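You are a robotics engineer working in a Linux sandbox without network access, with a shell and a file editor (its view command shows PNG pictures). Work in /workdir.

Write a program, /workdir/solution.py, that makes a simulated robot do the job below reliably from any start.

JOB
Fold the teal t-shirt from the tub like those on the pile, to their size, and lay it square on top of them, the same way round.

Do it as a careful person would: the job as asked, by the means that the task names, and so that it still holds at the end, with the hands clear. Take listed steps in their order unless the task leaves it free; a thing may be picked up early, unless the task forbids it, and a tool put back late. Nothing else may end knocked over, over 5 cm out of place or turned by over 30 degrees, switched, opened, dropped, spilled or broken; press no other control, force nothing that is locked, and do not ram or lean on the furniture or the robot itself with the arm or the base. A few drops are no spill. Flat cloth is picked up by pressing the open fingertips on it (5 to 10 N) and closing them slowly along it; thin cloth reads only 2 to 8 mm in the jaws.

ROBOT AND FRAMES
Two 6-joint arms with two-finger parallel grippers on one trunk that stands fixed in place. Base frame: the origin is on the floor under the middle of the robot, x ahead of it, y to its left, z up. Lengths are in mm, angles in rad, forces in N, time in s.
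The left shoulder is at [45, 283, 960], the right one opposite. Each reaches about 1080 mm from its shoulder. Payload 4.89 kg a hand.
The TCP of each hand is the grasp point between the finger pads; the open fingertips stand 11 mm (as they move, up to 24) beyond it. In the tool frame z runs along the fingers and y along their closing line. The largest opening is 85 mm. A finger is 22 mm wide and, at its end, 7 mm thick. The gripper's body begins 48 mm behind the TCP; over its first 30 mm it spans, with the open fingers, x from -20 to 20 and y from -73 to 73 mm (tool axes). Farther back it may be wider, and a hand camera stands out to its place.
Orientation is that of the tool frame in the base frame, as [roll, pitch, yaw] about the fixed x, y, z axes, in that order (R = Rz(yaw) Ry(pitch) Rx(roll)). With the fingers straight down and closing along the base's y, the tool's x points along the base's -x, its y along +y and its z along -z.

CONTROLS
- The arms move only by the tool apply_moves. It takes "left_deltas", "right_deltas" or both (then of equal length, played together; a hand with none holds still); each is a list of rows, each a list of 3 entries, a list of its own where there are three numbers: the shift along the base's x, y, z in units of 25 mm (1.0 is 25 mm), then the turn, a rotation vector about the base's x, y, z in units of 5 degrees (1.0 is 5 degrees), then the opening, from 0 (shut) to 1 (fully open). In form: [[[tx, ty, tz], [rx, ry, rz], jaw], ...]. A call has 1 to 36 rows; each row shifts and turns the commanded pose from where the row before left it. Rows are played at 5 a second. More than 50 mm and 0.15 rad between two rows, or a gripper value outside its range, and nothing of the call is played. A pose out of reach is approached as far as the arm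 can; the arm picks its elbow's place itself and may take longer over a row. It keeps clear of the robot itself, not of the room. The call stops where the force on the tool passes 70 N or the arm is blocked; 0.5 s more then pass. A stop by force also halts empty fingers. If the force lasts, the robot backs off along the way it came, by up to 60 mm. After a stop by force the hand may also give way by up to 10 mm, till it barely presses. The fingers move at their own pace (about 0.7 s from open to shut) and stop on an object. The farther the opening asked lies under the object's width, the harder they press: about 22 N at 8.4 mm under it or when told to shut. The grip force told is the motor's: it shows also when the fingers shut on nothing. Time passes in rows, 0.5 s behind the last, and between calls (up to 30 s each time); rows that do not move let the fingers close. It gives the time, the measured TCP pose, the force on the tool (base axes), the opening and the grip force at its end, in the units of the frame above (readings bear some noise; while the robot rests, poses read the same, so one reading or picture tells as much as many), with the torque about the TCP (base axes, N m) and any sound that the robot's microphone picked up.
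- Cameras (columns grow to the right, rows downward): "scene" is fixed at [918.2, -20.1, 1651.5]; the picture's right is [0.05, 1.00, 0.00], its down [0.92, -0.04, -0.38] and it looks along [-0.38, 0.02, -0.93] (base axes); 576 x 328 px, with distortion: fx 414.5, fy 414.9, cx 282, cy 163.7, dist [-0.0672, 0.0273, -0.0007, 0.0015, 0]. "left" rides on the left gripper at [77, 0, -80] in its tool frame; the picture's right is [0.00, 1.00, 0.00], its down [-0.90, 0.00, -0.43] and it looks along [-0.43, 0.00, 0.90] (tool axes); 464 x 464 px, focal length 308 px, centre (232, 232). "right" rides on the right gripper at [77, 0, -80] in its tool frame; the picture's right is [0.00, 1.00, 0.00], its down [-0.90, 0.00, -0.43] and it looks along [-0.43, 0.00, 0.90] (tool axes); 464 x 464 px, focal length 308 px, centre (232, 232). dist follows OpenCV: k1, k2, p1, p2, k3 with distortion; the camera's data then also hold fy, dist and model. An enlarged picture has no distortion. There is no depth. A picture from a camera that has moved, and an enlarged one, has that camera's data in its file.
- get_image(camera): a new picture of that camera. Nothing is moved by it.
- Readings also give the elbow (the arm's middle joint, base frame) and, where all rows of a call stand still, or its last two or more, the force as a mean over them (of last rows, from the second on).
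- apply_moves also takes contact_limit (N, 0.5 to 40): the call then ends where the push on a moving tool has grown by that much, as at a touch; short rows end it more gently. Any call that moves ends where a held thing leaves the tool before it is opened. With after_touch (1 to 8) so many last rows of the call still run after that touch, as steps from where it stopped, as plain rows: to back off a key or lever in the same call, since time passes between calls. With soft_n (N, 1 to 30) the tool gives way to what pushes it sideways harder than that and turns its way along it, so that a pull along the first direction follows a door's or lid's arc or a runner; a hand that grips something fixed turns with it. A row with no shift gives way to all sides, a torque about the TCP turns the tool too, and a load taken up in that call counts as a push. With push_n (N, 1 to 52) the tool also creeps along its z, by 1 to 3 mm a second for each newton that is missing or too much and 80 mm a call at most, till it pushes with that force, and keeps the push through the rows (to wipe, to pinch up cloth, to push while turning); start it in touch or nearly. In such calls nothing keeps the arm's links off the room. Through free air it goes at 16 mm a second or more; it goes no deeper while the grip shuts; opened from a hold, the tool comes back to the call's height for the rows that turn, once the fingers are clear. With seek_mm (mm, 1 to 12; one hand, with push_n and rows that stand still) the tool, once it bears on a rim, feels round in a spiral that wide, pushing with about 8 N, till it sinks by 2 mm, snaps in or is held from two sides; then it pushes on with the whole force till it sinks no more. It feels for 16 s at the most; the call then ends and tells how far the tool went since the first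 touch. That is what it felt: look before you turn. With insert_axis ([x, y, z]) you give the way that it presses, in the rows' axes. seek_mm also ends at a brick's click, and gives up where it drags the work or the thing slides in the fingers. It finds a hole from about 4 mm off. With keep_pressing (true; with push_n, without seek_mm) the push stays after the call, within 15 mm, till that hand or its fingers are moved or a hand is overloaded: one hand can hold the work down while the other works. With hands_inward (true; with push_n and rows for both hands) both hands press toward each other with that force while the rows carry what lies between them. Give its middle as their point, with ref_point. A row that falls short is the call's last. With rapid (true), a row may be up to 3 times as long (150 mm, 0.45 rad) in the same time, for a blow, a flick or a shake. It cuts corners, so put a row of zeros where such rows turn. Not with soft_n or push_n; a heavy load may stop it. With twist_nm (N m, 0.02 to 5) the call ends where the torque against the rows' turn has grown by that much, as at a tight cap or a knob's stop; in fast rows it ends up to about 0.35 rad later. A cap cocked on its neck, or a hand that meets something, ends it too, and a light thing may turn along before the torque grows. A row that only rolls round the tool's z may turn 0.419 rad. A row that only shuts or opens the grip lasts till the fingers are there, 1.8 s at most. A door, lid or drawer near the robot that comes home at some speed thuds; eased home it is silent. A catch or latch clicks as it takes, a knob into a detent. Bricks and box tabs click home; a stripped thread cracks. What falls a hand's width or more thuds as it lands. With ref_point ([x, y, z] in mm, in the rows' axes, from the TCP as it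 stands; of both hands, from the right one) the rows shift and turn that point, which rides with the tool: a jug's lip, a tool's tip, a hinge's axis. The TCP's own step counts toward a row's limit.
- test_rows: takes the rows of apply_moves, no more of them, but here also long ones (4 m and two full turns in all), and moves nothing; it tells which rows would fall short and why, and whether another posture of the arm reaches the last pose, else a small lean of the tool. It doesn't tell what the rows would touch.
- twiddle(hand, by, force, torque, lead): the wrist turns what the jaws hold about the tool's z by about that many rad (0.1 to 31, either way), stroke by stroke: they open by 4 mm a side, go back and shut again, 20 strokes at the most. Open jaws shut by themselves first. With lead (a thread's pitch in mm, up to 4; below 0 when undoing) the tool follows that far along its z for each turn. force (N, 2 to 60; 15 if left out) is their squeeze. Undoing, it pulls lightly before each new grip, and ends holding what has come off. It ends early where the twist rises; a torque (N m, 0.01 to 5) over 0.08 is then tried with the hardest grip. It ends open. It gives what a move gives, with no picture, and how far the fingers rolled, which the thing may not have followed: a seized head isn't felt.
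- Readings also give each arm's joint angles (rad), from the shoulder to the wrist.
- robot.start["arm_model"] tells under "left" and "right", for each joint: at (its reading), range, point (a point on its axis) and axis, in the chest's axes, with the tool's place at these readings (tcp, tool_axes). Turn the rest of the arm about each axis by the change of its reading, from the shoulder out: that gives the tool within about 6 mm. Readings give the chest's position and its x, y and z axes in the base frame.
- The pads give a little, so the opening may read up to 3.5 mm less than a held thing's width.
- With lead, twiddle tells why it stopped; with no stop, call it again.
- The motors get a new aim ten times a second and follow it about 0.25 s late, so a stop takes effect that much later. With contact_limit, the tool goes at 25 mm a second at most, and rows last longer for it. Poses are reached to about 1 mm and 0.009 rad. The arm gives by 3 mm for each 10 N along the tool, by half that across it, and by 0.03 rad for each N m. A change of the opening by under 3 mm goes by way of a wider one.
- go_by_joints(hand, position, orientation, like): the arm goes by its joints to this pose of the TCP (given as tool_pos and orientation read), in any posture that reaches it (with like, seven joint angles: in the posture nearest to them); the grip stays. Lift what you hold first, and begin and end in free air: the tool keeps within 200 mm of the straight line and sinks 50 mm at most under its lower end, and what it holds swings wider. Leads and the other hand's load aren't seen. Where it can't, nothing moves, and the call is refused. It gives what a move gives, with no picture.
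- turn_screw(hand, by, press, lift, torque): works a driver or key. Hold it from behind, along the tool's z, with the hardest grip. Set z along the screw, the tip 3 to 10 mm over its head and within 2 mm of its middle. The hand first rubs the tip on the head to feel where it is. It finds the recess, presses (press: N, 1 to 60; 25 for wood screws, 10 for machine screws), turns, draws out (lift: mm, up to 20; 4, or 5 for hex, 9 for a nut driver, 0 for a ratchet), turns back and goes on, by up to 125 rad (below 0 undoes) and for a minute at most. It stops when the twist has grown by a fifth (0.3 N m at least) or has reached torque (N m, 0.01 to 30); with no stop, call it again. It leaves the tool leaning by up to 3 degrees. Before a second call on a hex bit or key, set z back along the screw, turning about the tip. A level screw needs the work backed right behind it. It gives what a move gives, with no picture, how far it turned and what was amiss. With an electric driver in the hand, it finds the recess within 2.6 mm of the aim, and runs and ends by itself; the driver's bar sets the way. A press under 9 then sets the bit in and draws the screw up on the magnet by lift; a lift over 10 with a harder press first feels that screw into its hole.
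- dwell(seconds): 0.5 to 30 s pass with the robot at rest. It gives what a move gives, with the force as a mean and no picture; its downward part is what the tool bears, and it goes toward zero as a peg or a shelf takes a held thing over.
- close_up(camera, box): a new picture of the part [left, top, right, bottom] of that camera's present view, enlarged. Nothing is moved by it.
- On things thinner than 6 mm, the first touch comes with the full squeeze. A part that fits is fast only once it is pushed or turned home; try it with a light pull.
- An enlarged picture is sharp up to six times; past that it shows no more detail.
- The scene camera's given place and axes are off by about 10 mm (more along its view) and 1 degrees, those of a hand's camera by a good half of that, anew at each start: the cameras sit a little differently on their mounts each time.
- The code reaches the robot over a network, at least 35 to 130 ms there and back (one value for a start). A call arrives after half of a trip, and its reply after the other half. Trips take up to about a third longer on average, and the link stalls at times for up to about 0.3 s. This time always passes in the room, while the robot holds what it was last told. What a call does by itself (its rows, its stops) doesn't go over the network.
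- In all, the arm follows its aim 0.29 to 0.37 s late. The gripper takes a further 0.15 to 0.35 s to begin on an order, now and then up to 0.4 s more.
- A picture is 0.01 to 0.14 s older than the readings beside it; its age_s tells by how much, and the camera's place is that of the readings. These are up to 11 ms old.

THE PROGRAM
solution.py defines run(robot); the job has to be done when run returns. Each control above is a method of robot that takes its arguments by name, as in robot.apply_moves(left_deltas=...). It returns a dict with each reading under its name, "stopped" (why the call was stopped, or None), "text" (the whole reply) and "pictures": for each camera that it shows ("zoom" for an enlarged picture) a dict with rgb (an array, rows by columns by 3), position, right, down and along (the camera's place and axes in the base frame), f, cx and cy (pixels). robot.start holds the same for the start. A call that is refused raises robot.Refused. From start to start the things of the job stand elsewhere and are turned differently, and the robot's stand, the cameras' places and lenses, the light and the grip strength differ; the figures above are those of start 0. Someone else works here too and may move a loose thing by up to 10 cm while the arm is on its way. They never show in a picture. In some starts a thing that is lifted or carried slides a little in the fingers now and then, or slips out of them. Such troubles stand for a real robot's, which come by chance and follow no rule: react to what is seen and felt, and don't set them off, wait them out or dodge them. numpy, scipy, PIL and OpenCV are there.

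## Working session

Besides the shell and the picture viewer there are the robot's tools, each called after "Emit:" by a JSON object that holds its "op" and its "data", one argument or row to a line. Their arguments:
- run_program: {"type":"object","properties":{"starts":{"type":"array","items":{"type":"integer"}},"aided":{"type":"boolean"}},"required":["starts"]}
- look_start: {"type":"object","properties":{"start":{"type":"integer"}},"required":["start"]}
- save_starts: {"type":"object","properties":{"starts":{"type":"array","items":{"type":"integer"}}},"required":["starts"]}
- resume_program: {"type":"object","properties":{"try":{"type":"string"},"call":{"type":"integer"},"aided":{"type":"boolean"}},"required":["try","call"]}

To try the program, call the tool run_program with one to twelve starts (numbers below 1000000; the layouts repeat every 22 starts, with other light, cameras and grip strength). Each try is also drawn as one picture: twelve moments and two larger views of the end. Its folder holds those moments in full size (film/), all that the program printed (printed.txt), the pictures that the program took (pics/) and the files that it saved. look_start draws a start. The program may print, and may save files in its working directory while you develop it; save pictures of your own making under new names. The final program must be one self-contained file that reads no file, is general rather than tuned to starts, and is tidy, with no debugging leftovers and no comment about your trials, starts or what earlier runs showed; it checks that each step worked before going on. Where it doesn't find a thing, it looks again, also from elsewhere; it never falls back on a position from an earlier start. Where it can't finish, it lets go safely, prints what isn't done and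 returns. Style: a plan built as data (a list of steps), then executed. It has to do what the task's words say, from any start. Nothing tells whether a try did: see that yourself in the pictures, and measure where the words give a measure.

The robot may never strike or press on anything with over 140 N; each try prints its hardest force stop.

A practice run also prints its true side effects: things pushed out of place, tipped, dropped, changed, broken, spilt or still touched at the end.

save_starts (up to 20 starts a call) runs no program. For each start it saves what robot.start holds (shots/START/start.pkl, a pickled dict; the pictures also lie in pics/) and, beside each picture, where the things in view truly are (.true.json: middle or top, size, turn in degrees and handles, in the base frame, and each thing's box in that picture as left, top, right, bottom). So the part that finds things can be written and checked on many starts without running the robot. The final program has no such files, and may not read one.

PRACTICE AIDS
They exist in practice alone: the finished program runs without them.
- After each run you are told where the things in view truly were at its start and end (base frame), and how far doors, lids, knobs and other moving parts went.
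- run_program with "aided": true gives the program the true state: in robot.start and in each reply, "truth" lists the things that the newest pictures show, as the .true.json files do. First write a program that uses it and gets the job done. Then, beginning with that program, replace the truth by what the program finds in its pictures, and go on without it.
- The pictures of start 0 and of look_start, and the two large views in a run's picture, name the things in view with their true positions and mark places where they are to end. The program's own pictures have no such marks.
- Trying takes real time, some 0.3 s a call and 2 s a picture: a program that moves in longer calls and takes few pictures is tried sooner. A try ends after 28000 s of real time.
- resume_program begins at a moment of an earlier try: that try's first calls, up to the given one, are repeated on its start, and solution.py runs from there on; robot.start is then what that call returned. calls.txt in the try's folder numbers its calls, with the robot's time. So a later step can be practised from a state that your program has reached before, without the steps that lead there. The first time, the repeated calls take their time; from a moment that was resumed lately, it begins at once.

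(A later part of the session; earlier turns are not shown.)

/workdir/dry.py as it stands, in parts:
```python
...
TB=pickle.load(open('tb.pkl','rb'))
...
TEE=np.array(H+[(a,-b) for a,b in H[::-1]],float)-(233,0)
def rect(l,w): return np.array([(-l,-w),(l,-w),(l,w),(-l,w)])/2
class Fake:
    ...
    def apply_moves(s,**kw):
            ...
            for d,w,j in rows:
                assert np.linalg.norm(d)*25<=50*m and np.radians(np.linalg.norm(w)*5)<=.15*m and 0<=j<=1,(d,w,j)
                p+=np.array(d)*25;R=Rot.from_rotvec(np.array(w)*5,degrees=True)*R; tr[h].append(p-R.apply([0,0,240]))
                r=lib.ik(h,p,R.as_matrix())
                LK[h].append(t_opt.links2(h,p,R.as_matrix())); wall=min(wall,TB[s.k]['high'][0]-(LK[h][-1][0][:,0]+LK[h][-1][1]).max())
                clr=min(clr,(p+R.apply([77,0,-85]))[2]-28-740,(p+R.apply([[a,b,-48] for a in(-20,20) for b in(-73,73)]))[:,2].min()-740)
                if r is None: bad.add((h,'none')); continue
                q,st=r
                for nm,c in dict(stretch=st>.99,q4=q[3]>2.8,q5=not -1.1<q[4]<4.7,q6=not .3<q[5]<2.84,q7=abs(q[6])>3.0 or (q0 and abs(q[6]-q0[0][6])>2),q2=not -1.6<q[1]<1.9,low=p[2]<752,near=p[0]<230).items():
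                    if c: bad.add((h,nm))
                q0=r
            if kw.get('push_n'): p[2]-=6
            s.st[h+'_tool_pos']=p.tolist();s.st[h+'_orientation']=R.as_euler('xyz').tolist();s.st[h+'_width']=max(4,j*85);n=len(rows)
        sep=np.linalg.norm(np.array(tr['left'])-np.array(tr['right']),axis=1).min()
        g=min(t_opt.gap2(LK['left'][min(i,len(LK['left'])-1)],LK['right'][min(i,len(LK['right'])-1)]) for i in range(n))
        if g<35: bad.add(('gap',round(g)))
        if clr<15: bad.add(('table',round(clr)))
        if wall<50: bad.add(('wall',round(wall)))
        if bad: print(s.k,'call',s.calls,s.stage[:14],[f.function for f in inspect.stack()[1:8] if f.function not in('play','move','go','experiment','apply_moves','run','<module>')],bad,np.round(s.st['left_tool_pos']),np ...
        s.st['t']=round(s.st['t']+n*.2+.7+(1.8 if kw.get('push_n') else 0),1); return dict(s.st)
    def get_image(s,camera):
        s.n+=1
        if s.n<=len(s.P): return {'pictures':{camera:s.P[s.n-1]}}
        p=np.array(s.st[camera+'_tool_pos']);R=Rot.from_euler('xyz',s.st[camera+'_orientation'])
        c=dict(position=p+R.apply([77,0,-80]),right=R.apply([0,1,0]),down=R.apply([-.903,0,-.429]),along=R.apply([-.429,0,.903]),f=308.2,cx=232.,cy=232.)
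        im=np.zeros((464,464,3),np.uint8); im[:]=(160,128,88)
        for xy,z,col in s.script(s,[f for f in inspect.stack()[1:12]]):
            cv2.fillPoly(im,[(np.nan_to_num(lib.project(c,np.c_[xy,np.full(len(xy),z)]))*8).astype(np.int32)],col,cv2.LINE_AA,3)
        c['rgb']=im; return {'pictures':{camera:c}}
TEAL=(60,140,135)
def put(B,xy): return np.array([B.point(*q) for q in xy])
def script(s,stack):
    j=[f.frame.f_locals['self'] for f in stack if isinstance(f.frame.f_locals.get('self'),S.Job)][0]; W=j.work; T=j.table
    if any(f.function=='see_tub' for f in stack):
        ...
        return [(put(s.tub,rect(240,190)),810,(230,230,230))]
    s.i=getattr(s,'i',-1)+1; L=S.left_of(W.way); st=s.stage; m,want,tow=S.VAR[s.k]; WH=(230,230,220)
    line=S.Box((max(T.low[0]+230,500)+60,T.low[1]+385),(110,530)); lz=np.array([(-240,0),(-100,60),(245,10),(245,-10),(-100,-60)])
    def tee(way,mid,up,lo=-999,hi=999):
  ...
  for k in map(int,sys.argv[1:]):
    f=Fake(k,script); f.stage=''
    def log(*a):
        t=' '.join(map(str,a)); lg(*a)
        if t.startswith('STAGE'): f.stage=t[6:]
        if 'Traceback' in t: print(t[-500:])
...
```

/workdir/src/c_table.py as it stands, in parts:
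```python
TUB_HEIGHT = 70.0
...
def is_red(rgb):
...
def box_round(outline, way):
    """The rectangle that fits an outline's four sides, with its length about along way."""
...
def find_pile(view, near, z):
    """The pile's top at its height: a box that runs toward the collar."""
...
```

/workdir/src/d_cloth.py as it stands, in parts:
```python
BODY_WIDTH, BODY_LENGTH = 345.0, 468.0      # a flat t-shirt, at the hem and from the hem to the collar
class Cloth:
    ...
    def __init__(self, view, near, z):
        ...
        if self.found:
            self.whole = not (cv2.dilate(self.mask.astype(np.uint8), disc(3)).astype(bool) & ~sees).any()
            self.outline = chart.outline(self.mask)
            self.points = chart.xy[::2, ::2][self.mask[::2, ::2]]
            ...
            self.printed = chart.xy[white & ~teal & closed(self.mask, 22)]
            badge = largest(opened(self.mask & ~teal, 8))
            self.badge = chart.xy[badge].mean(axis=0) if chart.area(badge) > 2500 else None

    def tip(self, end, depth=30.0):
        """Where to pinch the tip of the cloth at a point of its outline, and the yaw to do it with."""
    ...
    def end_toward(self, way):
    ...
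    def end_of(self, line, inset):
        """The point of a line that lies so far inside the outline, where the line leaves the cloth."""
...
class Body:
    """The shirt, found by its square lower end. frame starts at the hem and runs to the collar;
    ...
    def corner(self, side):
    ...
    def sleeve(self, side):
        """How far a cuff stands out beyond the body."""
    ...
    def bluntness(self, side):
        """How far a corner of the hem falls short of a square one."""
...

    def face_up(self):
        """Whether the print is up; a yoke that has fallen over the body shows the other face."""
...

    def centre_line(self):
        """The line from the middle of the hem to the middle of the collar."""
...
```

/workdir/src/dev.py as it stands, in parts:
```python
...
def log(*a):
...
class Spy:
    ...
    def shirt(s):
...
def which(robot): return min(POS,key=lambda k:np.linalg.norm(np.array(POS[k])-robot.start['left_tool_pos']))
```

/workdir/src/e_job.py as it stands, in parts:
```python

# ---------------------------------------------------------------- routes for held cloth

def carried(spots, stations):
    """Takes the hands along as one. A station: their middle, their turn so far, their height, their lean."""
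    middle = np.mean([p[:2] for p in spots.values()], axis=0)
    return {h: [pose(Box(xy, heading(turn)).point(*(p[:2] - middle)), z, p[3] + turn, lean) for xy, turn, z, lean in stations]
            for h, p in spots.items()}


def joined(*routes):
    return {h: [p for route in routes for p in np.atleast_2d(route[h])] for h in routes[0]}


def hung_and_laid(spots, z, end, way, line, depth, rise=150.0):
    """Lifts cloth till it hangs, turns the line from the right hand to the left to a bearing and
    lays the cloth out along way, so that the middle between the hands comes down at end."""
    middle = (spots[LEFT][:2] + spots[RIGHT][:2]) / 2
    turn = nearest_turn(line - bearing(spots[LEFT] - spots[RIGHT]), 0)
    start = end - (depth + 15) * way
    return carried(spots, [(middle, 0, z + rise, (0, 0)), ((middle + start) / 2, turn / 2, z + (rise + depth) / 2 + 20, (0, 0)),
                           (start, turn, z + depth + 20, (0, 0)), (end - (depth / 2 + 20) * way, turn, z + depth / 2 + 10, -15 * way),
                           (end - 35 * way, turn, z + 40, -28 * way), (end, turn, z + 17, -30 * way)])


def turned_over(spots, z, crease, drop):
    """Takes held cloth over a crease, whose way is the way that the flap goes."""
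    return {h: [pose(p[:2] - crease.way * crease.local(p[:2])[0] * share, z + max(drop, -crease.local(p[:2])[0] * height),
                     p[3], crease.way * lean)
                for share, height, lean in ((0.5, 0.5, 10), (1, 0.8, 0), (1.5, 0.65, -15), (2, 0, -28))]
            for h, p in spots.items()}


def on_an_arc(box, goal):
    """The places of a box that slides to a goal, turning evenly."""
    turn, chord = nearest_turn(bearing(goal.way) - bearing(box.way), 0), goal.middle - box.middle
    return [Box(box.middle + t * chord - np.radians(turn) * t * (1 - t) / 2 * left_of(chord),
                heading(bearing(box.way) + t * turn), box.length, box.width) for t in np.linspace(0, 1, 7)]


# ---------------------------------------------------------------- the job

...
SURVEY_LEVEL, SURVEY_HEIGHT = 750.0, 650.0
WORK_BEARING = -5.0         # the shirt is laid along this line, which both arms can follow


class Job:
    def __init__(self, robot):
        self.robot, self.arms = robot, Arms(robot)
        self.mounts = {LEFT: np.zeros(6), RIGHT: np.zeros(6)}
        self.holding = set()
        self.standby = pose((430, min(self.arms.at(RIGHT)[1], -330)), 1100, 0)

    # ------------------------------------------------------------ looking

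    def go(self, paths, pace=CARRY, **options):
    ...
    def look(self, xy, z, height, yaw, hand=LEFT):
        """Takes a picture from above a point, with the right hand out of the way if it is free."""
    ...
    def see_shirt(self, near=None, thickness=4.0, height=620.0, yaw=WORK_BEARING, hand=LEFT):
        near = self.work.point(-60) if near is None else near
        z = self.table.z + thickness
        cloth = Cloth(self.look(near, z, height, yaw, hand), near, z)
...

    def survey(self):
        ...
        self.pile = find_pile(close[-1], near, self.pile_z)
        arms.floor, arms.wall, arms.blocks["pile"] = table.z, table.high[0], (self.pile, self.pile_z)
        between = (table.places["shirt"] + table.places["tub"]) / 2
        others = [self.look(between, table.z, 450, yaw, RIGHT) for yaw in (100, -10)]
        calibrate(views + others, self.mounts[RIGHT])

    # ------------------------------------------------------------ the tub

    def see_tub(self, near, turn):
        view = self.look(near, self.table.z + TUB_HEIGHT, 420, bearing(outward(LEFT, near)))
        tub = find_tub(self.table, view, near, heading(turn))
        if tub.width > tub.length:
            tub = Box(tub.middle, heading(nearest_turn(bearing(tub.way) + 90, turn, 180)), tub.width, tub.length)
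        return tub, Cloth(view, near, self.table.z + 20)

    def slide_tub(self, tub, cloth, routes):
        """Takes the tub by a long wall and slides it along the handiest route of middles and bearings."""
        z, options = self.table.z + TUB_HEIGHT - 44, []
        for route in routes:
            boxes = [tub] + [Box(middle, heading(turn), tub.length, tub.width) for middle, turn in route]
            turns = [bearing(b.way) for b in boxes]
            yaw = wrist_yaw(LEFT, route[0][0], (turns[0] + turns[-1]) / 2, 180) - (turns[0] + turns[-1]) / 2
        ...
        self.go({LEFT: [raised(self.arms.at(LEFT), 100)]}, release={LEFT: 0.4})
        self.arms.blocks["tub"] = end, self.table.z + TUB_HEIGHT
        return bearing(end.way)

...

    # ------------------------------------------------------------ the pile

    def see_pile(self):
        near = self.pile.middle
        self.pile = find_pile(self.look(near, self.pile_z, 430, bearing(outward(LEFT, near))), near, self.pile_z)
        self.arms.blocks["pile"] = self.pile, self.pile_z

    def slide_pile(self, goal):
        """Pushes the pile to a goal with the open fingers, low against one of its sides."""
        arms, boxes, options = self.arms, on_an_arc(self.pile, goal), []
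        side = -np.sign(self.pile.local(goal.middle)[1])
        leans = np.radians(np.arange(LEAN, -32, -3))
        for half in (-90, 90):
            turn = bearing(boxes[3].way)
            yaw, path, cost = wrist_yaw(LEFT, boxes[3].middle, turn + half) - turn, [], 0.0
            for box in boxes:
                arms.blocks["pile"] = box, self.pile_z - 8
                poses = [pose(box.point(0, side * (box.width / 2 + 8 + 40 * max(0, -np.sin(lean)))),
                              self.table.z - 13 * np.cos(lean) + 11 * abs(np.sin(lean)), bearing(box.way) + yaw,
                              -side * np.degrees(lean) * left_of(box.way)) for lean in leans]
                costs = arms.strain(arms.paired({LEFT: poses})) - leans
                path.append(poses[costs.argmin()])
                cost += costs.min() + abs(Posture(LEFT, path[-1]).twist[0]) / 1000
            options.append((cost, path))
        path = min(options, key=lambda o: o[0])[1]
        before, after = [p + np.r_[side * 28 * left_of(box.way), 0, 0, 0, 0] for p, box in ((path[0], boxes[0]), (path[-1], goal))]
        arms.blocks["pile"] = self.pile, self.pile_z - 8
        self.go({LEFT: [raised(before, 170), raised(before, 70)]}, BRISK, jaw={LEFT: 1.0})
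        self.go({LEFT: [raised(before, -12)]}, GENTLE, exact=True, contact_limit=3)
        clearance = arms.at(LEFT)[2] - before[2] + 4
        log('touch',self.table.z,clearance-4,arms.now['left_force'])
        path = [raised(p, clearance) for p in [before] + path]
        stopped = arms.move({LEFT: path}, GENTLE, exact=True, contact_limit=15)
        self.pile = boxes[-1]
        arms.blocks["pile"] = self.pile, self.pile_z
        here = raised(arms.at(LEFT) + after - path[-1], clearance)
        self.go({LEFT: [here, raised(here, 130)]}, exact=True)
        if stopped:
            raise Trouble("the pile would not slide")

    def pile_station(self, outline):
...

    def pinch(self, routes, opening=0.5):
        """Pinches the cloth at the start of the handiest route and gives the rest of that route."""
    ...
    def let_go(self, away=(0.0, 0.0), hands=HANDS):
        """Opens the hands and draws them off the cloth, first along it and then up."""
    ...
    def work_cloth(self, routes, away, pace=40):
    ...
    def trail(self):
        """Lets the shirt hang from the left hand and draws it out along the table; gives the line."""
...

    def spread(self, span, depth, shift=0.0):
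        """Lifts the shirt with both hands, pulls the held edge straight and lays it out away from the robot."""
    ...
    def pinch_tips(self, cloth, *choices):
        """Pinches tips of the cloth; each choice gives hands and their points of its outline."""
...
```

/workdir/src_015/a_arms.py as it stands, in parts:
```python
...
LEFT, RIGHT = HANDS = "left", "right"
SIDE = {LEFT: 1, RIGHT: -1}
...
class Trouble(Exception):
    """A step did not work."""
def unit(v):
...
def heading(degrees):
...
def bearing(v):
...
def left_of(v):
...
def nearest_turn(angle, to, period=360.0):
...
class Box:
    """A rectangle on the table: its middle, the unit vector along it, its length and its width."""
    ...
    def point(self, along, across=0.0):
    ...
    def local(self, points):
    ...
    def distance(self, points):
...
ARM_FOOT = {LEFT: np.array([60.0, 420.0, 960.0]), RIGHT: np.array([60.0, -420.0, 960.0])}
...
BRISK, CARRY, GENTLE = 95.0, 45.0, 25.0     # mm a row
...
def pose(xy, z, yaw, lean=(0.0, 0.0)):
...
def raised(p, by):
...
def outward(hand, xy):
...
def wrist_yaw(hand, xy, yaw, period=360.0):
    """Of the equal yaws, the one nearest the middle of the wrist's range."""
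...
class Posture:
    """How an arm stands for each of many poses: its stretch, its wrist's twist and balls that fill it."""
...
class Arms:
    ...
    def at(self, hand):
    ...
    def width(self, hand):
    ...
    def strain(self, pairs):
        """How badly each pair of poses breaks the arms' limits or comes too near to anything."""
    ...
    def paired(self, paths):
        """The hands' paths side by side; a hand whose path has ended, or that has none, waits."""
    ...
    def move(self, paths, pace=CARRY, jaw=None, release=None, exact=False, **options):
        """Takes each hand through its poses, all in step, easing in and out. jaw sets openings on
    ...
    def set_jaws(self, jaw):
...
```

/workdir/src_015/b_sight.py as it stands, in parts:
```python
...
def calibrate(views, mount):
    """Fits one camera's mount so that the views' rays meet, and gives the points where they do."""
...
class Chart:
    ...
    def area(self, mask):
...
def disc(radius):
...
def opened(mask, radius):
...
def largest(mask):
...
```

View /workdir/pics/m.png

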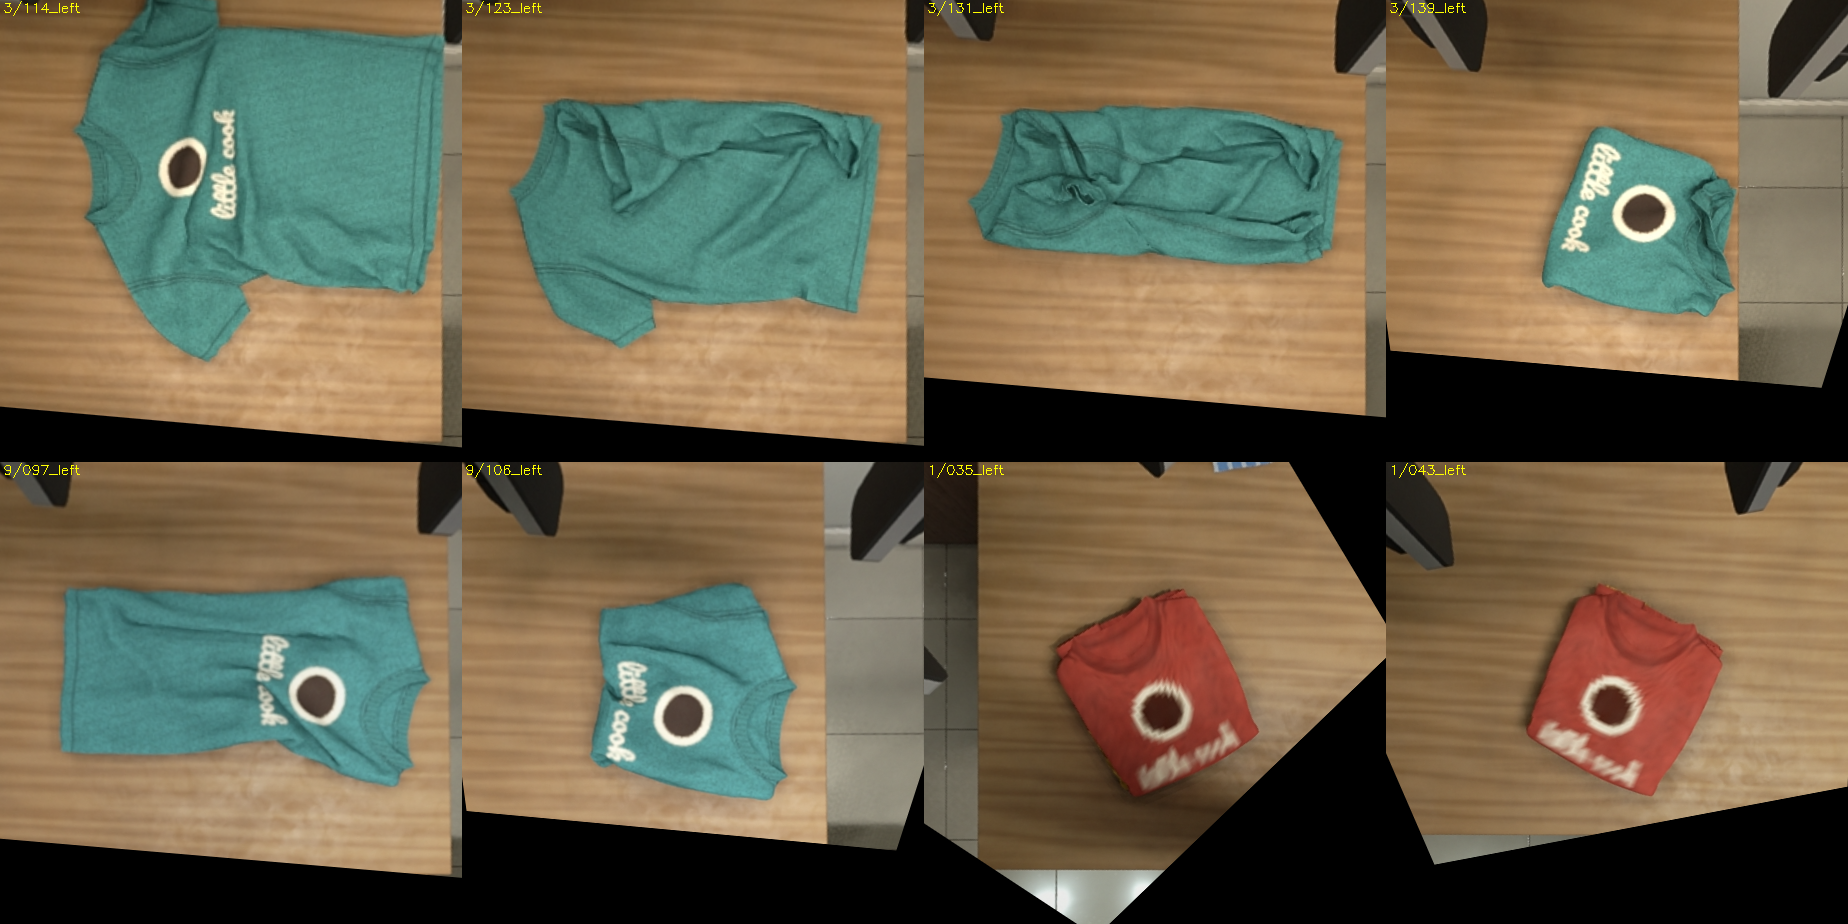

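```bash
cd /workdir; cp -r src src_018; python3 - <<'E'
s=open('src/d_cloth.py').read()
a=s.index('    def face_up(self):'); b=s.index('    def centre_line')
s=s[:a]+'''    def is_square(self):
        """Whether the lower body lies open, with straight sides and both of its corners."""
        return (self.fill > 0.96 and self.frame.length > 290 and self.frame.width > 300
                and all(self.bluntness(side) < 48 and self.edge(side)[1] < 7 for side in (1, -1)))

    def is_flat(self):
        sleeves = sorted(self.sleeve(side) for side in (1, -1))
        return self.is_square() and self.frame.length > 430 and self.cloth.area > 140000 and sleeves[0] > 15 and sleeves[1] > 60

    def face_up(self):
        """Whether the print is up. A yoke that has fallen over the body shows the other face."""
        shown = len(self.cloth.printed)
        if self.is_square() and self.frame.length < 350 and shown < 12:
            return True
        return shown > 700

'''+s[b:]
s=s.replace('''            self.whole = not (cv2.dilate(self.mask.astype(np.uint8), disc(3)).astype(bool) & ~sees).any()
''','')
s=s.replace('''            badge = largest(opened(self.mask & ~teal, 8))
            self.badge = chart.xy[badge].mean(axis=0) if chart.area(badge) > 2500 else None
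''','''            self.red = chart.area(opened(is_red(rgb) & sees & ~self.mask, 1))
''')
open('src/d_cloth.py','w').write(s)

s=open('src/e_job.py').read()
head='''

# ---------------------------------------------------------------- routes for held cloth

def carried(spots, stations):
    """Takes the hands along as one. A station: their middle, their turn so far, their height, their lean."""
    middle = np.mean([p[:2] for p in spots.values()], axis=0)
    return {h: [pose(Box(xy, heading(turn)).point(*(p[:2] - middle)), z, p[3] + turn, lean) for xy, turn, z, lean in stations]
            for h, p in spots.items()}


def joined(*routes):
    return {h: [p for route in routes for p in np.atleast_2d(route[h])] for h in routes[0]}


def hung_and_laid(spots, z, end, way, depth):
    """Lifts an edge till the cloth hangs so deep, and lays the cloth out along way and toward
    the robot, so that the middle between the hands comes down at end."""
    middle = (spots[LEFT][:2] + spots[RIGHT][:2]) / 2
    turn = nearest_turn(bearing(way) - 90 - bearing(spots[LEFT] - spots[RIGHT]), 0)
    start = end - (depth + 20) * way
    return carried(spots, [(middle, 0, z + 0.7 * depth, (0, 0)), ((middle + start) / 2, turn / 2, z + depth + 35, (0, 0)),
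                           (start, turn, z + depth + 25, (0, 0)), (end - (depth / 2 + 25) * way, turn, z + depth / 2 + 10, -15 * way),
                           (end - 35 * way, turn, z + 40, -28 * way), (end, turn, z + 17, -30 * way)])


def turned_over(spots, z, crease, drop):
    """Takes held cloth over a crease, whose way is the way that the flap goes."""
    return {h: [pose(p[:2] - crease.way * crease.local(p[:2])[0] * share, z + max(drop, -crease.local(p[:2])[0] * height),
                     p[3], crease.way * lean)
                for share, height, lean in ((0.4, 0.62, 10), (1, 0.82, 0), (1.55, 0.62, -15), (2, 0, -28))]
            for h, p in spots.items()}


def on_an_arc(box, goal):
    """The places of a box that slides to a goal, turning evenly."""
    turn, chord = nearest_turn(bearing(goal.way) - bearing(box.way), 0), goal.middle - box.middle
    return [Box(box.middle + t * chord - np.radians(turn) * t * (1 - t) / 2 * left_of(chord),
                heading(bearing(box.way) + t * turn), box.length, box.width) for t in np.linspace(0, 1, 7)]


def misfit(box, goal):
    """How far a box lies from a goal, and by how many degrees it is turned."""
    return np.linalg.norm(box.middle - goal.middle), abs(nearest_turn(bearing(box.way) - bearing(goal.way), 0))


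'''
body=s[s.index('# ---------------------------------------------------------------- the job'):s.index('    # ------------------------------------------------------------ the pile')]
body=body.replace('''WORK_BEARING = -5.0         # the shirt is laid along this line, which both arms can follow
''','''WORK_BEARING = -5.0         # the shirt is laid along this line, which both arms can follow
OPEN_TIPS = 13.0            # how far the open fingertips stand behind the shut ones
PILE_ROUNDING = np.array([12.0, 8.0])       # how much longer and wider a folded shirt is than its top looks
TAKE_UP = 12.0              # how far a pinch and the bend of a fold draw a crease inward
''')
body=body.replace('''        self.holding = set()
''','''        self.holding = set()
        self.tub_home = self.pile_home = None
        self.stacked = False
''')
body=body.replace('''        arms.floor, arms.wall, arms.blocks["pile"] = table.z, table.high[0], (self.pile, self.pile_z)
''','''        arms.floor, arms.wall, arms.blocks["pile"] = table.z, table.high[0], (self.pile, self.pile_z)
        self.length, self.width = PILE_ROUNDING + (self.pile.length, self.pile.width)
''')
body=body.replace('''        calibrate(views + others, self.mounts[RIGHT])
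''','''        calibrate(views + others, self.mounts[RIGHT])

    def feel_table(self):
        """Touches a bare spot, since the hands and the cameras differ a little about heights."""
        table = self.table
        bare = table.chart.xy[ndimage.binary_erosion(table.bare, disc(22)) & table.holds(table.chart.xy, 110)]
        xy = bare[np.argmin(np.linalg.norm(bare - self.work.point(0, 200), axis=1))]
        spot = pose(xy, table.z - OPEN_TIPS, bearing(outward(LEFT, xy)))
        self.go({LEFT: [raised(spot, 200), raised(spot, 45)], RIGHT: [self.standby]}, BRISK, jaw={LEFT: 1.0})
        touched = self.arms.move({LEFT: [raised(spot, -20)]}, GENTLE, exact=True, contact_limit=3)
        felt = self.arms.at(LEFT)[2] + OPEN_TIPS
        self.go({LEFT: [raised(spot, 170)]}, BRISK)
        if not touched or abs(felt - table.z) > 19:
            raise Trouble("the table was not felt where it was seen")
        self.z = self.arms.floor = felt
        self.pile_top = felt + self.pile_z - table.z + 5
''')
body=body.replace("z, options = self.table.z + TUB_HEIGHT - 44, []","z, options = self.z + TUB_HEIGHT - 44, []").replace('end, self.table.z + TUB_HEIGHT','end, self.z + TUB_HEIGHT')
rest='''    # ------------------------------------------------------------ the pile

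    def see_top(self):
        """The teal shirt on the pile, and its box."""
        near = self.pile.middle
        cloth = self.see_shirt(near, self.pile_z - self.table.z + 12, 430, bearing(outward(LEFT, near)))
        return cloth, box_round(cloth.outline, self.pile.way)

    def see_pile(self):
        near = self.pile.middle
        if self.stacked:
            top = self.see_top()[1]
            self.pile = Box(top.middle, top.way, self.pile.length, self.pile.width)
        else:
            self.pile = find_pile(self.look(near, self.pile_z, 430, bearing(outward(LEFT, near))), near, self.pile_z)
        self.arms.blocks["pile"] = self.pile, self.pile_top

    def slide_pile(self, goal):
        """Pushes the pile to a goal with the open fingers, upright and low against one of its sides."""
        arms, boxes, options = self.arms, on_an_arc(self.pile, goal), []
        side = -np.sign(self.pile.local(goal.middle)[1])
        top = self.pile_top - 13 + 12 * self.stacked
        leans = np.radians(np.arange(3, -32, -3))
        for half in (-90, 90):
            turn = bearing(boxes[3].way)
            yaw, path, cost = wrist_yaw(LEFT, boxes[3].middle, turn + half) - turn, [], 0.0
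            for box in boxes:
                arms.blocks["pile"] = box, top
                poses = [pose(box.point(0, side * (box.width / 2 + 8 + 40 * max(0, -np.sin(lean)))),
                              self.z + 4 - OPEN_TIPS * np.cos(lean) + 11 * abs(np.sin(lean)), bearing(box.way) + yaw,
                              -side * np.degrees(lean) * left_of(box.way)) for lean in leans]
                costs = arms.strain(arms.paired({LEFT: poses})) - leans
                path.append(poses[costs.argmin()])
                cost += costs.min() + abs(Posture(LEFT, path[-1]).twist[0]) / 1000
            options.append((cost, path))
        path = min(options, key=lambda o: o[0])[1]
        first, last = [np.r_[side * 32 * left_of(box.way), 0, 0, 0, 0] for box in (boxes[0], goal)]
        arms.blocks["pile"] = self.pile, top
        self.go({LEFT: [raised(path[0] + first, 190), raised(path[0] + first, 85)]}, BRISK, jaw={LEFT: 1.0})
        stopped = arms.move({LEFT: [path[0] + first]}, GENTLE, exact=True, contact_limit=4)
        stopped = stopped or arms.move({LEFT: path}, GENTLE, exact=True, contact_limit=15)
        self.pile = min(boxes, key=lambda box: np.linalg.norm(box.point(0, side * box.width / 2) - arms.at(LEFT)[:2]))
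        self.go({LEFT: [raised(arms.at(LEFT) + last, 4), raised(arms.at(LEFT) + last, 150)]}, exact=True)
        self.see_pile()

    def fetch_pile(self):
        """Brings the pile to where both hands reach it, beside the folded shirt."""
        self.see_pile()
        pile, outline = self.pile, self.cloth.outline
        self.pile_home = self.pile_home or pile
        x = max(self.table.low[0] + 150, 440)
        for y in np.arange(max(400, outline[:, 1].mean()), pile.middle[1] - 40, 10):
            square = 2 * (bearing(np.array([x, y]) - pile.middle) + 90) - bearing(pile.way)
            station = Box((x, y), heading(np.clip(-12, square - 20, square + 20)), pile.length, pile.width)
            if station.distance(outline).min() > 22:
                self.slide_pile(station)
                if misfit(self.pile, station)[0] > 60:
                    raise Trouble("the pile would not slide")
                return

    def return_pile(self):
        if self.pile_home is None:
            return
        self.slide_pile(self.pile_home)
        off, turned = misfit(self.pile, self.pile_home)
        if off > 35 or turned > 15:
            raise Trouble("the pile is not back in its place")

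    # ------------------------------------------------------------ handling cloth

    def spot(self, xy, yaw, lean=(0.0, 0.0)):
        return pose(xy, self.z, yaw, lean)

'''
hc=s[s.index('    def pinch(self, routes'):s.index('    def spread(self')].replace('self.table.z','self.z')
rest+=hc+'''    def pinch_tips(self, cloth, ends):
        self.pinch([{h: [self.spot(*cloth.tip(end))] for h, end in ends.items()}])

    def spread(self, depth, shift=0.0, ahead=None):
        """Lifts the shirt with both hands, pulls the held edge straight and lays the shirt out away
        from the robot. A hand that is ahead goes further, to draw out a sleeve."""
        arms, work, z = self.arms, self.work, self.z
        spots = {h: arms.at(h) for h in HANDS}
        span = np.linalg.norm((spots[LEFT] - spots[RIGHT])[:2]) - 38
        yaws = {h: nearest_turn(WORK_BEARING + 90, p[3].clip(-120, 120), 180) for h, p in spots.items()}

        def hold(along, height, lead=0.0):
            return {h: pose(work.point(along + lead * (h == ahead), shift + s * span / 2 + max(0, span / 2 - 215)),
                            z + height, yaws[h], -s * (25 + height / 30) * left_of(work.way)) for h, s in SIDE.items()}

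        last = min(215, depth - 210)
        first = last - depth - 25
        start = hold(first, depth + 25)
        turn = nearest_turn(WORK_BEARING + 90 - bearing(spots[LEFT] - spots[RIGHT]), 0)
        middle = (spots[LEFT] + spots[RIGHT])[:2] / 2
        lift = carried(spots, [((middle + work.point(first, shift)) / 2, turn / 2, z + 90 + depth / 2, (0, 0))])
        for h in HANDS:
            lift[h][0][3:] = (spots[h] + start[h])[3:] / 2
        self.go({h: [raised(spots[h], 150), lift[h][0], start[h]] for h in HANDS})
        reach = (min(520, span + 190) - span) / 2
        self.go({h: [arms.at(h) + np.r_[s * reach * left_of(work.way), 0, 0, 0, 0]] for h, s in SIDE.items()}, 12, contact_limit=3)
        span = np.linalg.norm((arms.at(LEFT) - arms.at(RIGHT))[:3]) - 14
        self.go(joined(hold(first + 20, depth + 5), hold(last - 30, 55, 10), hold(last, 14, 30)))
        self.let_go()

    # ------------------------------------------------------------ unfolding

    def shake_out(self):
        """Hangs the shirt by its lowest tip twice over and lays it out between the last two tips."""
        cloth = self.see_shirt(self.table.places["shirt"], height=480)
        self.pinch_tips(cloth, {LEFT: cloth.end_toward(heading(-150))})
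        start, end = self.trail()
        self.let_go()
        cloth = self.see_shirt((start + end) / 2)
        self.pinch_tips(cloth, {LEFT: cloth.end_toward(start - end)})
        start, end = self.trail()
        cloth = self.see_shirt(end + unit(start - end) * 440, height=430, yaw=bearing(end - start), hand=RIGHT)
        self.pinch_tips(cloth, {RIGHT: cloth.end_toward(start - end)})
        self.spread(380)

    def lay_by_a_side(self, body):
        """Lays the shirt out again by the hem corner and the cuff of one side, face down if the arms allow."""
        cloth, work, square = body.cloth, self.work, body.is_square()
        if square:
            sides = [(body.corner(side), body.cuff(side)) for side in (1, -1)]
        else:
            far = [cloth.end_toward(work.way / 2 + side * left_of(work.way)) for side in (1, -1)]
            sides = [(min(far, key=cloth.bulk), cloth.end_toward(-work.way))]
        holds = []
        for hem, cuff in sides:
            for ends, ahead in (({RIGHT: hem, LEFT: cuff}, LEFT), ({RIGHT: cuff, LEFT: hem}, RIGHT)):
                line = ends[LEFT] - ends[RIGHT]
                turn = abs(nearest_turn(WORK_BEARING + 90 - bearing(line), 0))
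                same_face = left_of(line) @ (cloth.middle - ends[RIGHT]) > 0
                reach = np.linalg.norm(ends[RIGHT] - ARM_FOOT[RIGHT][:2])
                holds.append((2 * (turn > 125 or reach > 1050) + (same_face == body.face_up()) + reach / 1e4, ends, ahead))
        _, ends, ahead = min(holds, key=lambda hold: hold[0])
        if np.linalg.norm(ends[LEFT] - ends[RIGHT]) < 200:
            raise Trouble("the shirt lies in a heap")
        self.pinch_tips(cloth, ends)
        self.spread(455, -10 if square and ahead == LEFT else 65, ahead if square else None)

    def lay_flat(self):
        """Gets the shirt to lie flat and face down, with its collar to the left or the right."""
        for attempt in range(5):
            self.body = body = Body(self.see_shirt())
            if body.is_flat() and not body.face_up() and abs(body.frame.way[1]) > 0.85:
                self.collar = int(np.sign(body.frame.way[1]))
                return
            if attempt < (4 if body.is_square() else 2):
                self.lay_by_a_side(body)
            else:
                raise Trouble("the shirt will not lie flat")

    # ------------------------------------------------------------ folding

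    def fold_in(self, side, line, distance):
        """Turns a side of the shirt in by its hem corner and cuff, over a crease so far from a line."""
        body = self.body
        crease = Box(line.point(0, side * (distance + TAKE_UP)), -side * left_of(line.way))
        ends = zip((RIGHT, LEFT), (body.corner(side), body.cuff(side))[::self.collar])
        spots = {h: self.spot(*body.cloth.tip(end), 15 * crease.way) for h, end in ends}
        self.work_cloth([joined(spots, turned_over(spots, self.z, crease, 18))], 30 * crease.way, 32)
        self.cloth = self.see_shirt(line.point(BODY_LENGTH / 2, -side * 40), 6, 560)
        self.body = Body(self.cloth, [line.way])

    def fold_far_side(self):
        far = -self.collar
        self.fold_in(far, self.body.centre_line(), self.width / 2)
        edge, stray = self.body.edge(far, 380)
        self.edge = Box(edge.point(edge.local(self.body.frame.middle)[0]), edge.way)
        if stray > 16 or abs(self.body.frame.width - (BODY_WIDTH + self.width) / 2) > 45:
            raise Trouble("the far side did not fold straight")

    def fold_near_side(self):
        self.fold_in(self.collar, self.edge, self.width)
        self.strip = strip = box_round(self.cloth.outline, np.array([0.0, 1.0]))
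        if abs(strip.width / self.width - 1) > 0.18 or strip.distance(self.cloth.outline).max() > 50:
            raise Trouble("the near side did not fold straight")

    def fold_in_half(self):
        """Draws the strip taut by its right end and lays that end on the other."""
        cloth, strip, way = self.cloth, self.strip, self.strip.way
        along = strip.local(cloth.outline)[:, 0]
        left_end = strip.point(along.max())[1]
        pull = left_end - max(self.table.low[1] + 265, min(left_end - 70, 330)) + max(0, BODY_LENGTH - np.ptp(along))
        flap = BODY_LENGTH - self.length if self.collar == 1 else self.length
        crease = Box(strip.point(along.min() - pull + flap - TAKE_UP / 2), way)
        corners = [self.spot(cloth.end_of(Box(strip.point(0, side * (strip.width / 2 - 22)), -way), 18), bearing(way) + HALF_YAW)
                   for side in (1, -1)]
        routes = []
        for hands in (HANDS, HANDS[::-1]):
            spots = dict(zip(hands, corners))
            drawn = {h: pose(p[:2] - pull * way, self.z + 30, p[3], 20 * way) for h, p in spots.items()}
            routes.append(joined(spots, drawn, turned_over(drawn, self.z, crease, 26)))
        self.work_cloth(routes, 30 * way, 36)
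        self.see_packet(crease.point(self.length / 2), way)

    def see_packet(self, near, way):
        self.cloth = self.see_shirt(near, 14, 450)
        self.packet = packet = box_round(self.cloth.outline, way)
        if abs(packet.length / self.length - 1) > 0.2 or abs(packet.width / self.width - 1) > 0.2:
            raise Trouble("the folded shirt has not the pile's size")

    # ------------------------------------------------------------ stacking

    def lay_on_pile(self, z):
        """Lifts the folded shirt by the corners of its fold and lays it on the pile, print up."""
        cloth, packet, pile = self.cloth, self.packet, self.pile
        hands = HANDS if len(cloth.printed) > 400 else HANDS[::-1]
        spots = {h: pose(cloth.end_of(Box(packet.point(0, side * (packet.width / 2 - 26)), -packet.way), EDGE_INSET), z, bearing(packet.way) + 90)
                 for h, side in zip(hands, (1, -1))}
        end = pile.point(EDGE_INSET + 3 - packet.length / 2)
        self.work_cloth([joined(spots, hung_and_laid(spots, self.pile_top + 4, end, -pile.way, packet.length - EDGE_INSET))], -30 * pile.way, 32)
        self.cloth, self.packet = self.see_top()

    def stack(self):
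        self.see_packet(self.packet.middle, self.packet.way)
        self.lay_on_pile(self.z)
        off, turned = misfit(self.packet, self.pile)
        if off > 70:
            raise Trouble("the shirt did not land on the pile")
        if off > REDO[0] or turned > REDO[1]:
            self.lay_on_pile(self.pile_top)
        self.stacked = True

    def stand_back(self):
        self.go({LEFT: [pose((450, self.work.middle[1] + 200), self.z + 350, 0)], RIGHT: [self.standby]}, BRISK)

    def recover(self):
        """Sets down and lets go whatever the hands hold, and lifts them clear."""
        arms, held = self.arms, [h for h in HANDS if arms_holds(self.arms, h)]
        self.holding.clear()
        if held:
            arms.move({h: [pose(arms.at(h), min(arms.at(h)[2], self.z + 120), arms.at(h)[3], arms.at(h)[4:])] for h in held})
        arms.set_jaws({h: max(0.5, arms.jaw[h]) for h in HANDS})
        arms.move({h: [raised(arms.at(h), max(0, self.z + 250 - arms.at(h)[2]))] for h in HANDS})


def arms_holds(arms, hand):
    return arms.jaw[hand] == 0 and arms.width(hand) > 0.9


HALF_YAW, EDGE_INSET, REDO = 90, 14, (15, 6)
'''
open('src/e_job.py','w').write(head+body+rest)

open('src/f_plan.py','w').write('''

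# ---------------------------------------------------------------- the plan
# A step: what it does, how, and the step to go back to when it has not worked.

PLAN = [
    ("look over the table", Job.survey, Job.survey),
    ("feel the table", Job.feel_table, Job.survey),
    ("slide the tub aside", Job.park_tub, Job.park_tub),
    ("shake the shirt out", Job.shake_out, Job.shake_out),
    ("lay the shirt flat", Job.lay_flat, Job.shake_out),
    ("fold the far side in", Job.fold_far_side, Job.shake_out),
    ("fold the near side in", Job.fold_near_side, Job.shake_out),
    ("fold the shirt in half", Job.fold_in_half, Job.shake_out),
    ("bring the pile within reach", Job.fetch_pile, Job.fetch_pile),
    ("lay the shirt on the pile", Job.stack, Job.stack),
]
CLEARING_UP = [
    ("put the pile back", Job.return_pile, Job.return_pile),
    ("put the tub back", Job.return_tub, Job.return_tub),
    ("take the hands clear", Job.stand_back, Job.stand_back),
]


def carry_out(job, steps, retries):
    """Runs the steps in order and gives the names of those that are not done."""
    actions, index = [action for _, action, _ in steps], 0
    while index < len(steps):
        name, action, fallback = steps[index]
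        try:
            action(job)
            index += 1
        except (Trouble, job.robot.Refused) as trouble:
            print(f"Could not {name}: {trouble}")
            job.recover()
            if not retries:
                break
            retries, index = retries - 1, actions.index(fallback)
    return [name for name, _, _ in steps[index:]]


def run(robot):
    job = Job(robot)
    undone = carry_out(job, PLAN, RETRIES)
    for step in CLEARING_UP:
        undone += carry_out(job, [step], 1)
    print("Not done: " + "; ".join(undone) if undone else "The shirt lies folded on the pile.")


RETRIES = 8
''')

open('src/x_main.py','w').write('''
def print(*a): log('PRINT',*a)
def bx(b): return f"[{b.middle[0]:.0f},{b.middle[1]:.0f}] way {bearing(b.way):.1f} {b.length:.0f}x{b.width:.0f}"
def tell(b):
    try: st=[round(b.edge(s)[1]) for s in(1,-1)]
    except Exception: st=None
    log('BODY fill %.2f'%b.fill,bx(b.frame),'A',round(b.cloth.area/1e3),'blunt',[round(b.bluntness(s)) for s in(1,-1)],'stray',st,'slv',[round(b.sleeve(s)) for s in(1,-1)],'print',len(b.cloth.printed))
def wrap(owner,name,before=None,after=None):
    f=getattr(owner,name) if owner else globals()[name]
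    def g(*a,**k):
        if before: before(*a,**k)
        r=f(*a,**k)
        if after: after(r,*a,**k)
        return r
    setattr(owner,name,g) if owner else globals().__setitem__(name,g)
wrap(Body,'__init__',after=lambda r,b,*a:tell(b))
wrap(None,'box_round',after=lambda r,o,w:log('BOX',bx(r),'out',round(r.distance(o).max()),'extent',np.round(np.ptp(r.local(o),axis=0))))
wrap(Job,'see_top',after=lambda r,j:log('TOP local',np.round(j.pile.local(r[1].middle)),'turn',round(bearing(r[1].way)-bearing(j.pile.way),1),'red',r[0].red,'print',len(r[0].printed),j.robot.pile(),j.robot.shirt()))
wrap(Job,'see_pile',after=lambda r,j:log('PILE',bx(j.pile),j.robot.pile()))
wrap(Job,'feel_table',after=lambda r,j:log('TABLE',j.table.z,j.z,j.table.low,j.pile_top,j.length,j.width))
wrap(Job,'lay_by_a_side',before=lambda j,b:log('STAGE side',b.is_square(),b.face_up()))
_carry=carry_out
def carry_out(job,steps,retries):
    def staged(name,f):
        def g(j):
            log('STAGE',name,'t',j.arms.now['t'])
            if j.arms.now['t']>LIMIT and name.startswith(('shake','lay the shirt flat')): raise SystemExit
            f(j)
        return g
    w={f:staged(n,f) for n,f,_ in steps}
    return _carry(job,[(n,w[f],w[b]) for n,f,b in steps],retries)
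_run=run
LIMIT=260
def run(robot):
    k=which(robot); log('START',k); variant(k)
    try: _run(Spy(robot))
    except SystemExit: log('TIME LIMIT')
    except Exception: log(traceback.format_exc())
def variant(k):
    global HALF_YAW,EDGE_INSET,REDO,RETRIES
    i=[0,1,3,5,7,8,9,12,13,19,20,21,k].index(k)
    HALF_YAW=(90,0)[i//2%2]; EDGE_INSET=(14,24)[i%2]; REDO=(10,4); RETRIES=1
    log('VARIANT',HALF_YAW,EDGE_INSET)
''')
E
./mk.sh a_arms.py b_sight.py c_table.py d_cloth.py e_job.py f_plan.py dev.py x_main.py; python3 -c "import solution"; cat lib.py | head -60; cat t_opt.py | head -40
```

```text
import numpy as np, cv2, pickle, time
from scipy.spatial.transform import Rotation as Rot
def log(*a):
    with open('log.txt','a') as f: print(*a,file=f)
def rpy2R(o): return Rot.from_euler('xyz',o).as_matrix()
def down(yaw=0,pitch=0,roll=0):
    """tool straight down, turned by yaw (deg) about z; pitch>0 leans fingers forward (along turned x)"""
    R0=np.diag([-1.,1,-1])
    return Rot.from_euler('z',yaw,degrees=True).as_matrix()@Rot.from_euler('y',-pitch,degrees=True).as_matrix()@Rot.from_euler('x',roll,degrees=True).as_matrix()@R0
class Arms:
    def __init__(s,robot):
        s.r=robot; s.last=robot.start
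        s.p={h:np.array(robot.start[h+'_tool_pos'],float) for h in('left','right')}
        s.R={h:rpy2R(robot.start[h+'_orientation']) for h in('left','right')}
        s.j={h:(1.0 if robot.start[h+'_width']>70 else 0.0) for h in('left','right')}
        s.log=[]
    def sync(s,h):
        s.p[h]=np.array(s.last[h+'_tool_pos'],float); s.R[h]=rpy2R(s.last[h+'_orientation'])
    def rows(s,h,p=None,R=None,j=None,n=1):
        p=s.p[h] if p is None else np.array(p,float); R=s.R[h] if R is None else R; j=s.j[h] if j is None else j
        d=(p-s.p[h])/n/25; w=Rot.from_matrix(R@s.R[h].T).as_rotvec(degrees=True)/n/5
        out=[[d.tolist(),w.tolist(),float(j)] for _ in range(n)]
        s.p[h]=p;s.R[h]=R;s.j[h]=j
        return out
    def need(s,h,p=None,R=None,j=None,step=45):
        p=s.p[h] if p is None else np.array(p,float); R=s.R[h] if R is None else R
        return int(max(1,np.ceil(np.linalg.norm(p-s.p[h])/step),np.ceil(np.linalg.norm(Rot.from_matrix(R@s.R[h].T).as_rotvec())/0.14)))
    def play(s,rows,**kw):
        n=len(next(iter(rows.values())))
        for i in range(0,n,36):
            s.last=s.r.apply_moves(**{h+'_deltas':v[i:i+36] for h,v in rows.items()},**kw)
            if s.last['stopped']: log('STOP',s.last['stopped']); break
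        for h in rows:
            e=np.linalg.norm(np.array(s.last[h+'_tool_pos'])-s.p[h])
            if e>6: log('off',h,round(e),[l for l in s.last['text'].split('\n') if ': [' not in l and '_width' not in l and 'grasp_f' not in l])
            if s.last['stopped'] or e>6 or kw: s.sync(h)
        return s.last
    def go(s,step=45,n=1,kw={},**t):
        n=max([n]+[s.need(h,*v,step=step) for h,v in t.items()])
        return s.play({h:s.rows(h,*v,n=n) for h,v in t.items()},**kw)
    def snap(s,cam,name=None):
        r=s.r.get_image(camera=cam)
        return r['pictures'][cam]
def project(c,P):
    d=np.asarray(P,float)-c['position']
    z=d@c['along']; z=np.where(z>1,z,np.nan)
    x=d@c['right']/z; y=d@c['down']/z
    if 'dist' in c and c['dist'] is not None:
        k1,k2,p1,p2,k3=c['dist']; r2=x*x+y*y; k=1+k1*r2+k2*r2*r2+k3*r2**3
        x,y=x*k+2*p1*x*y+p2*(r2+2*x*x), y*k+p1*(r2+2*y*y)+2*p2*x*y
    return np.stack([c['f']*x+c['cx'],c.get('fy',c['f'])*y+c['cy']],-1)
def backproj(c,uv,z):
    uv=np.asarray(uv,float); x=(uv[...,0]-c['cx'])/c['f']; y=(uv[...,1]-c['cy'])/c.get('fy',c['f'])
    if 'dist' in c:
        q=cv2.undistortPoints(np.stack([x,y],-1).reshape(-1,1,2),np.eye(3),np.array(c['dist'],float)).reshape(uv.shape); x,y=q[...,0],q[...,1]
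    d=x[...,None]*c['right']+y[...,None]*c['down']+c['along']
    return c['position']+d*((z-c['position'][2])/d[...,2])[...,None]

def brief(r,h='left'):
    t=(r.get('truth') or [{}])
import numpy as np,pickle,itertools
exec(open('src_011/a_arms.py').read()+open('src_011/b_sight.py').read()+open('src_011/c_table.py').read())
import lib
TB=pickle.load(open('tb.pkl','rb'))
def links(h,p):
    """points along the arm with radii"""
    return links2(h,p,tool_turn(p).as_matrix())
def gap2(A,B): return (np.linalg.norm(A[0][:,None]-B[0],axis=2)-A[1][:,None]-B[1]).min()
def links2(h,p,R):
    r=lib.ik(h,p[:3],R); q=r[0]; s=1 if h==LEFT else -1
    az=-q[0]; e=np.array([np.cos(az),np.sin(az),0]); l=np.array([-e[1],e[0],0]); up=np.array([0,0,1.]); B=np.array([60,420,960.])
    d1=np.sin(q[1])*e+np.cos(q[1])*up; d2=np.sin(q[1]+q[3])*e+np.cos(q[1]+q[3])*up
    S=B-138*l; E=S+425*d1; E2=E+131*l; W1=E2+392*d2; W2=W1-127*l
    M=np.array([1,s,1]); pts=[(B-100*up)*M,B*M,S*M,E*M,E2*M,W1*M,W2*M,p[:3]-242*R[:,2],p[:3]-60*R[:,2]]
    rad=[65,65,62,60,48,45,45,48]
    P=[];Q=[]
    for a,b,r in zip(pts,pts[1:],rad):
        for t in np.linspace(0,1,7): P.append(a+(b-a)*t);Q.append(r)
    return np.array(P),np.array(Q)
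def gap(pl,pr):
    A,a=links(LEFT,pl);B,b=links(RIGHT,pr); return (np.linalg.norm(A[:,None]-B,axis=2)-a[:,None]-b).min()
if __name__=='__main__':
  for th in(0,-15,-30):
   print('theta',th,'gap for R start position, span 480 / 300, height 440')
   for y in(150,250,350,450):
    row=[]
    for x in(250,300,350,400,450):
        b=left_of(heading(th)); o=[]
        for span in(480,300):
            pr=leant_into_reach(RIGHT,tips_at((x,y),1180,th+90,12*b)); pl=leant_into_reach(LEFT,tips_at((x,y)+b*span,1180,th-90,-12*b)); o.append(gap(pl,pr))
        row.append(f'{x}:{o[0]:4.0f}/{o[1]:4.0f}')
    print(y,*row)
  print('pinch both at the table, span 280')
  for th in(0,-30):
   for y in(150,250,350,450):
    b=left_of(heading(th)); print(th,y,*[f"{x}:{gap(leant_into_reach(LEFT,tips_at((x,y)+b*280,740,th-90,-8*b)),leant_into_reach(RIGHT,tips_at((x,y),740,th+90,8*b))):4.0f}" for x in(250,300,350,400,450)])
```

```bash
cd /workdir; python3 - <<'E'
s=open('src/e_job.py').read()
s=s.replace("self.see_shirt(line.point(BODY_LENGTH / 2, -side * 40), 6, 560)","self.see_shirt(crease.point(120) + line.way * BODY_LENGTH / 2, 6, 560)")
s=s.replace("len(cloth.printed) > 400","len(cloth.printed) > 250")
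open('src/e_job.py','w').write(s)
s=open('dry.py').read()
s=s.replace("""            if kw.get('push_n'): p[2]-=6
""","""            if kw.get('push_n'): p[2]-=6
            s.st['stopped']=None
            if s.stage.startswith('feel') and 'contact_limit' in kw: p[2]=751; s.st['stopped']='touch'
""").replace("low=p[2]<752","low=p[2]<750")
a=s.index("    s.i=getattr(s,'i',-1)+1"); b=s.index("if __name__")
s=s[:a]+'''    s.i+=1; L=S.left_of(W.way); st=s.stage; WH=(230,230,220); c=s.col; names=[f.function for f in stack]
    line=S.Box((max(T.low[0]+230,500)+60,T.low[1]+385),(110,530)); lz=np.array([(-240,0),(-100,60),(245,10),(245,-10),(-100,-60)])
    def tee(way,mid,up,lo=-999,hi=999,top=999):
        F=S.Box(mid,way); t=TEE.copy(); t[:,1]=t[:,1].clip(lo,hi); t[:,0]=t[:,0].clip(None,top)
        return [(put(F,t),744,TEAL)]+[(put(S.Box(F.point(97),way),rect(60,60)),744,WH)]*up
    if 'see_top' in names: return [(put(S.Box(j.pile.point(9,-9),S.heading(S.bearing(j.pile.way)+3)),rect(235,208)),788,TEAL),(put(j.pile,rect(60,60)),788,WH)]
    if 'see_pile' in names: return [(put(j.pile,rect(227,202)),j.pile_z,(200,60,50)),(put(S.Box(j.pile.point(-50),j.pile.way),rect(60,60)),j.pile_z,WH)]
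    if st.startswith('shake'): return [([put(S.Box(TB[s.k]['shirt'],(1,1)),rect(200,150)),put(line,lz),put(line,lz)][s.i-1],744,TEAL)]
    if st.startswith('lay the shirt flat'): return tee(W.way,W.point(45),0,top=125 if c==1 else 105)
    way=S.heading(-5+c*100); mid=W.point(5,35 if c==1 else -10)
    if st.startswith('side'): return tee(way,mid,0)
    if st.startswith('fold the far'): return tee(way,mid,0,*((-105,999) if c==1 else (-999,105)))
    if st.startswith('fold the near'): return tee(way,mid,0,-105,105)
    near=[f.frame.f_locals['near'] for f in stack if f.function=='see_packet'][0]; B=S.Box(near,j.strip.way)
    return [(put(B,rect(238,208)),754,TEAL)]+[(put(B,rect(60,60)),754,WH)]*(c==-1)
'''+s[b:]
s=s.replace("f=Fake(k,script); f.stage=''","f=Fake(abs(k)%100,script); f.stage=''; f.col=1 if k<100 else -1; f.i=0")
s=s.replace("if t.startswith('STAGE'): f.stage=t[6:]","if t.startswith('STAGE'): f.stage=t[6:]; f.i=0\n        if t.startswith('PRINT'): print(k,t)")
s=s.replace("stack()[1:12]","stack()[1:16]").replace("'experiment',","'g','experiment',")
open('dry.py','w').write(s)
E
./mk.sh a_arms.py b_sight.py c_table.py d_cloth.py e_job.py f_plan.py dev.py x_main.py; time python3 dry.py 0 7 19 107 109 119
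```

```text
Traceback (most recent call last):
  File "/workdir/dry.py", line 99, in <module>
    S.Arms.plan=plan; t=time.time(); S.run(f); S.Arms.plan=pl; print(k,'t',f.st['t'],'pics',f.n,'cpu',round(time.time()-t))
                                     ~~~~~^^^
  File "/workdir/solution.py", line 1190, in run
    k=which(robot); log('START',k); variant(k)
                    ~~~^^^^^^^^^^^
  File "/workdir/dry.py", line 89, in log
    t=' '.join(map(str,a)); lg(*a)
                            ~~^^^^
  File "/workdir/solution.py", line 1130, in log
    with open('log.txt','a') as f: print(*a,file=f)
                                   ~~~~~^^^^^^^^^^^
TypeError: print() got an unexpected keyword argument 'file'

real	0m0.560s
user	0m0.633s
sys	0m0.077s
```

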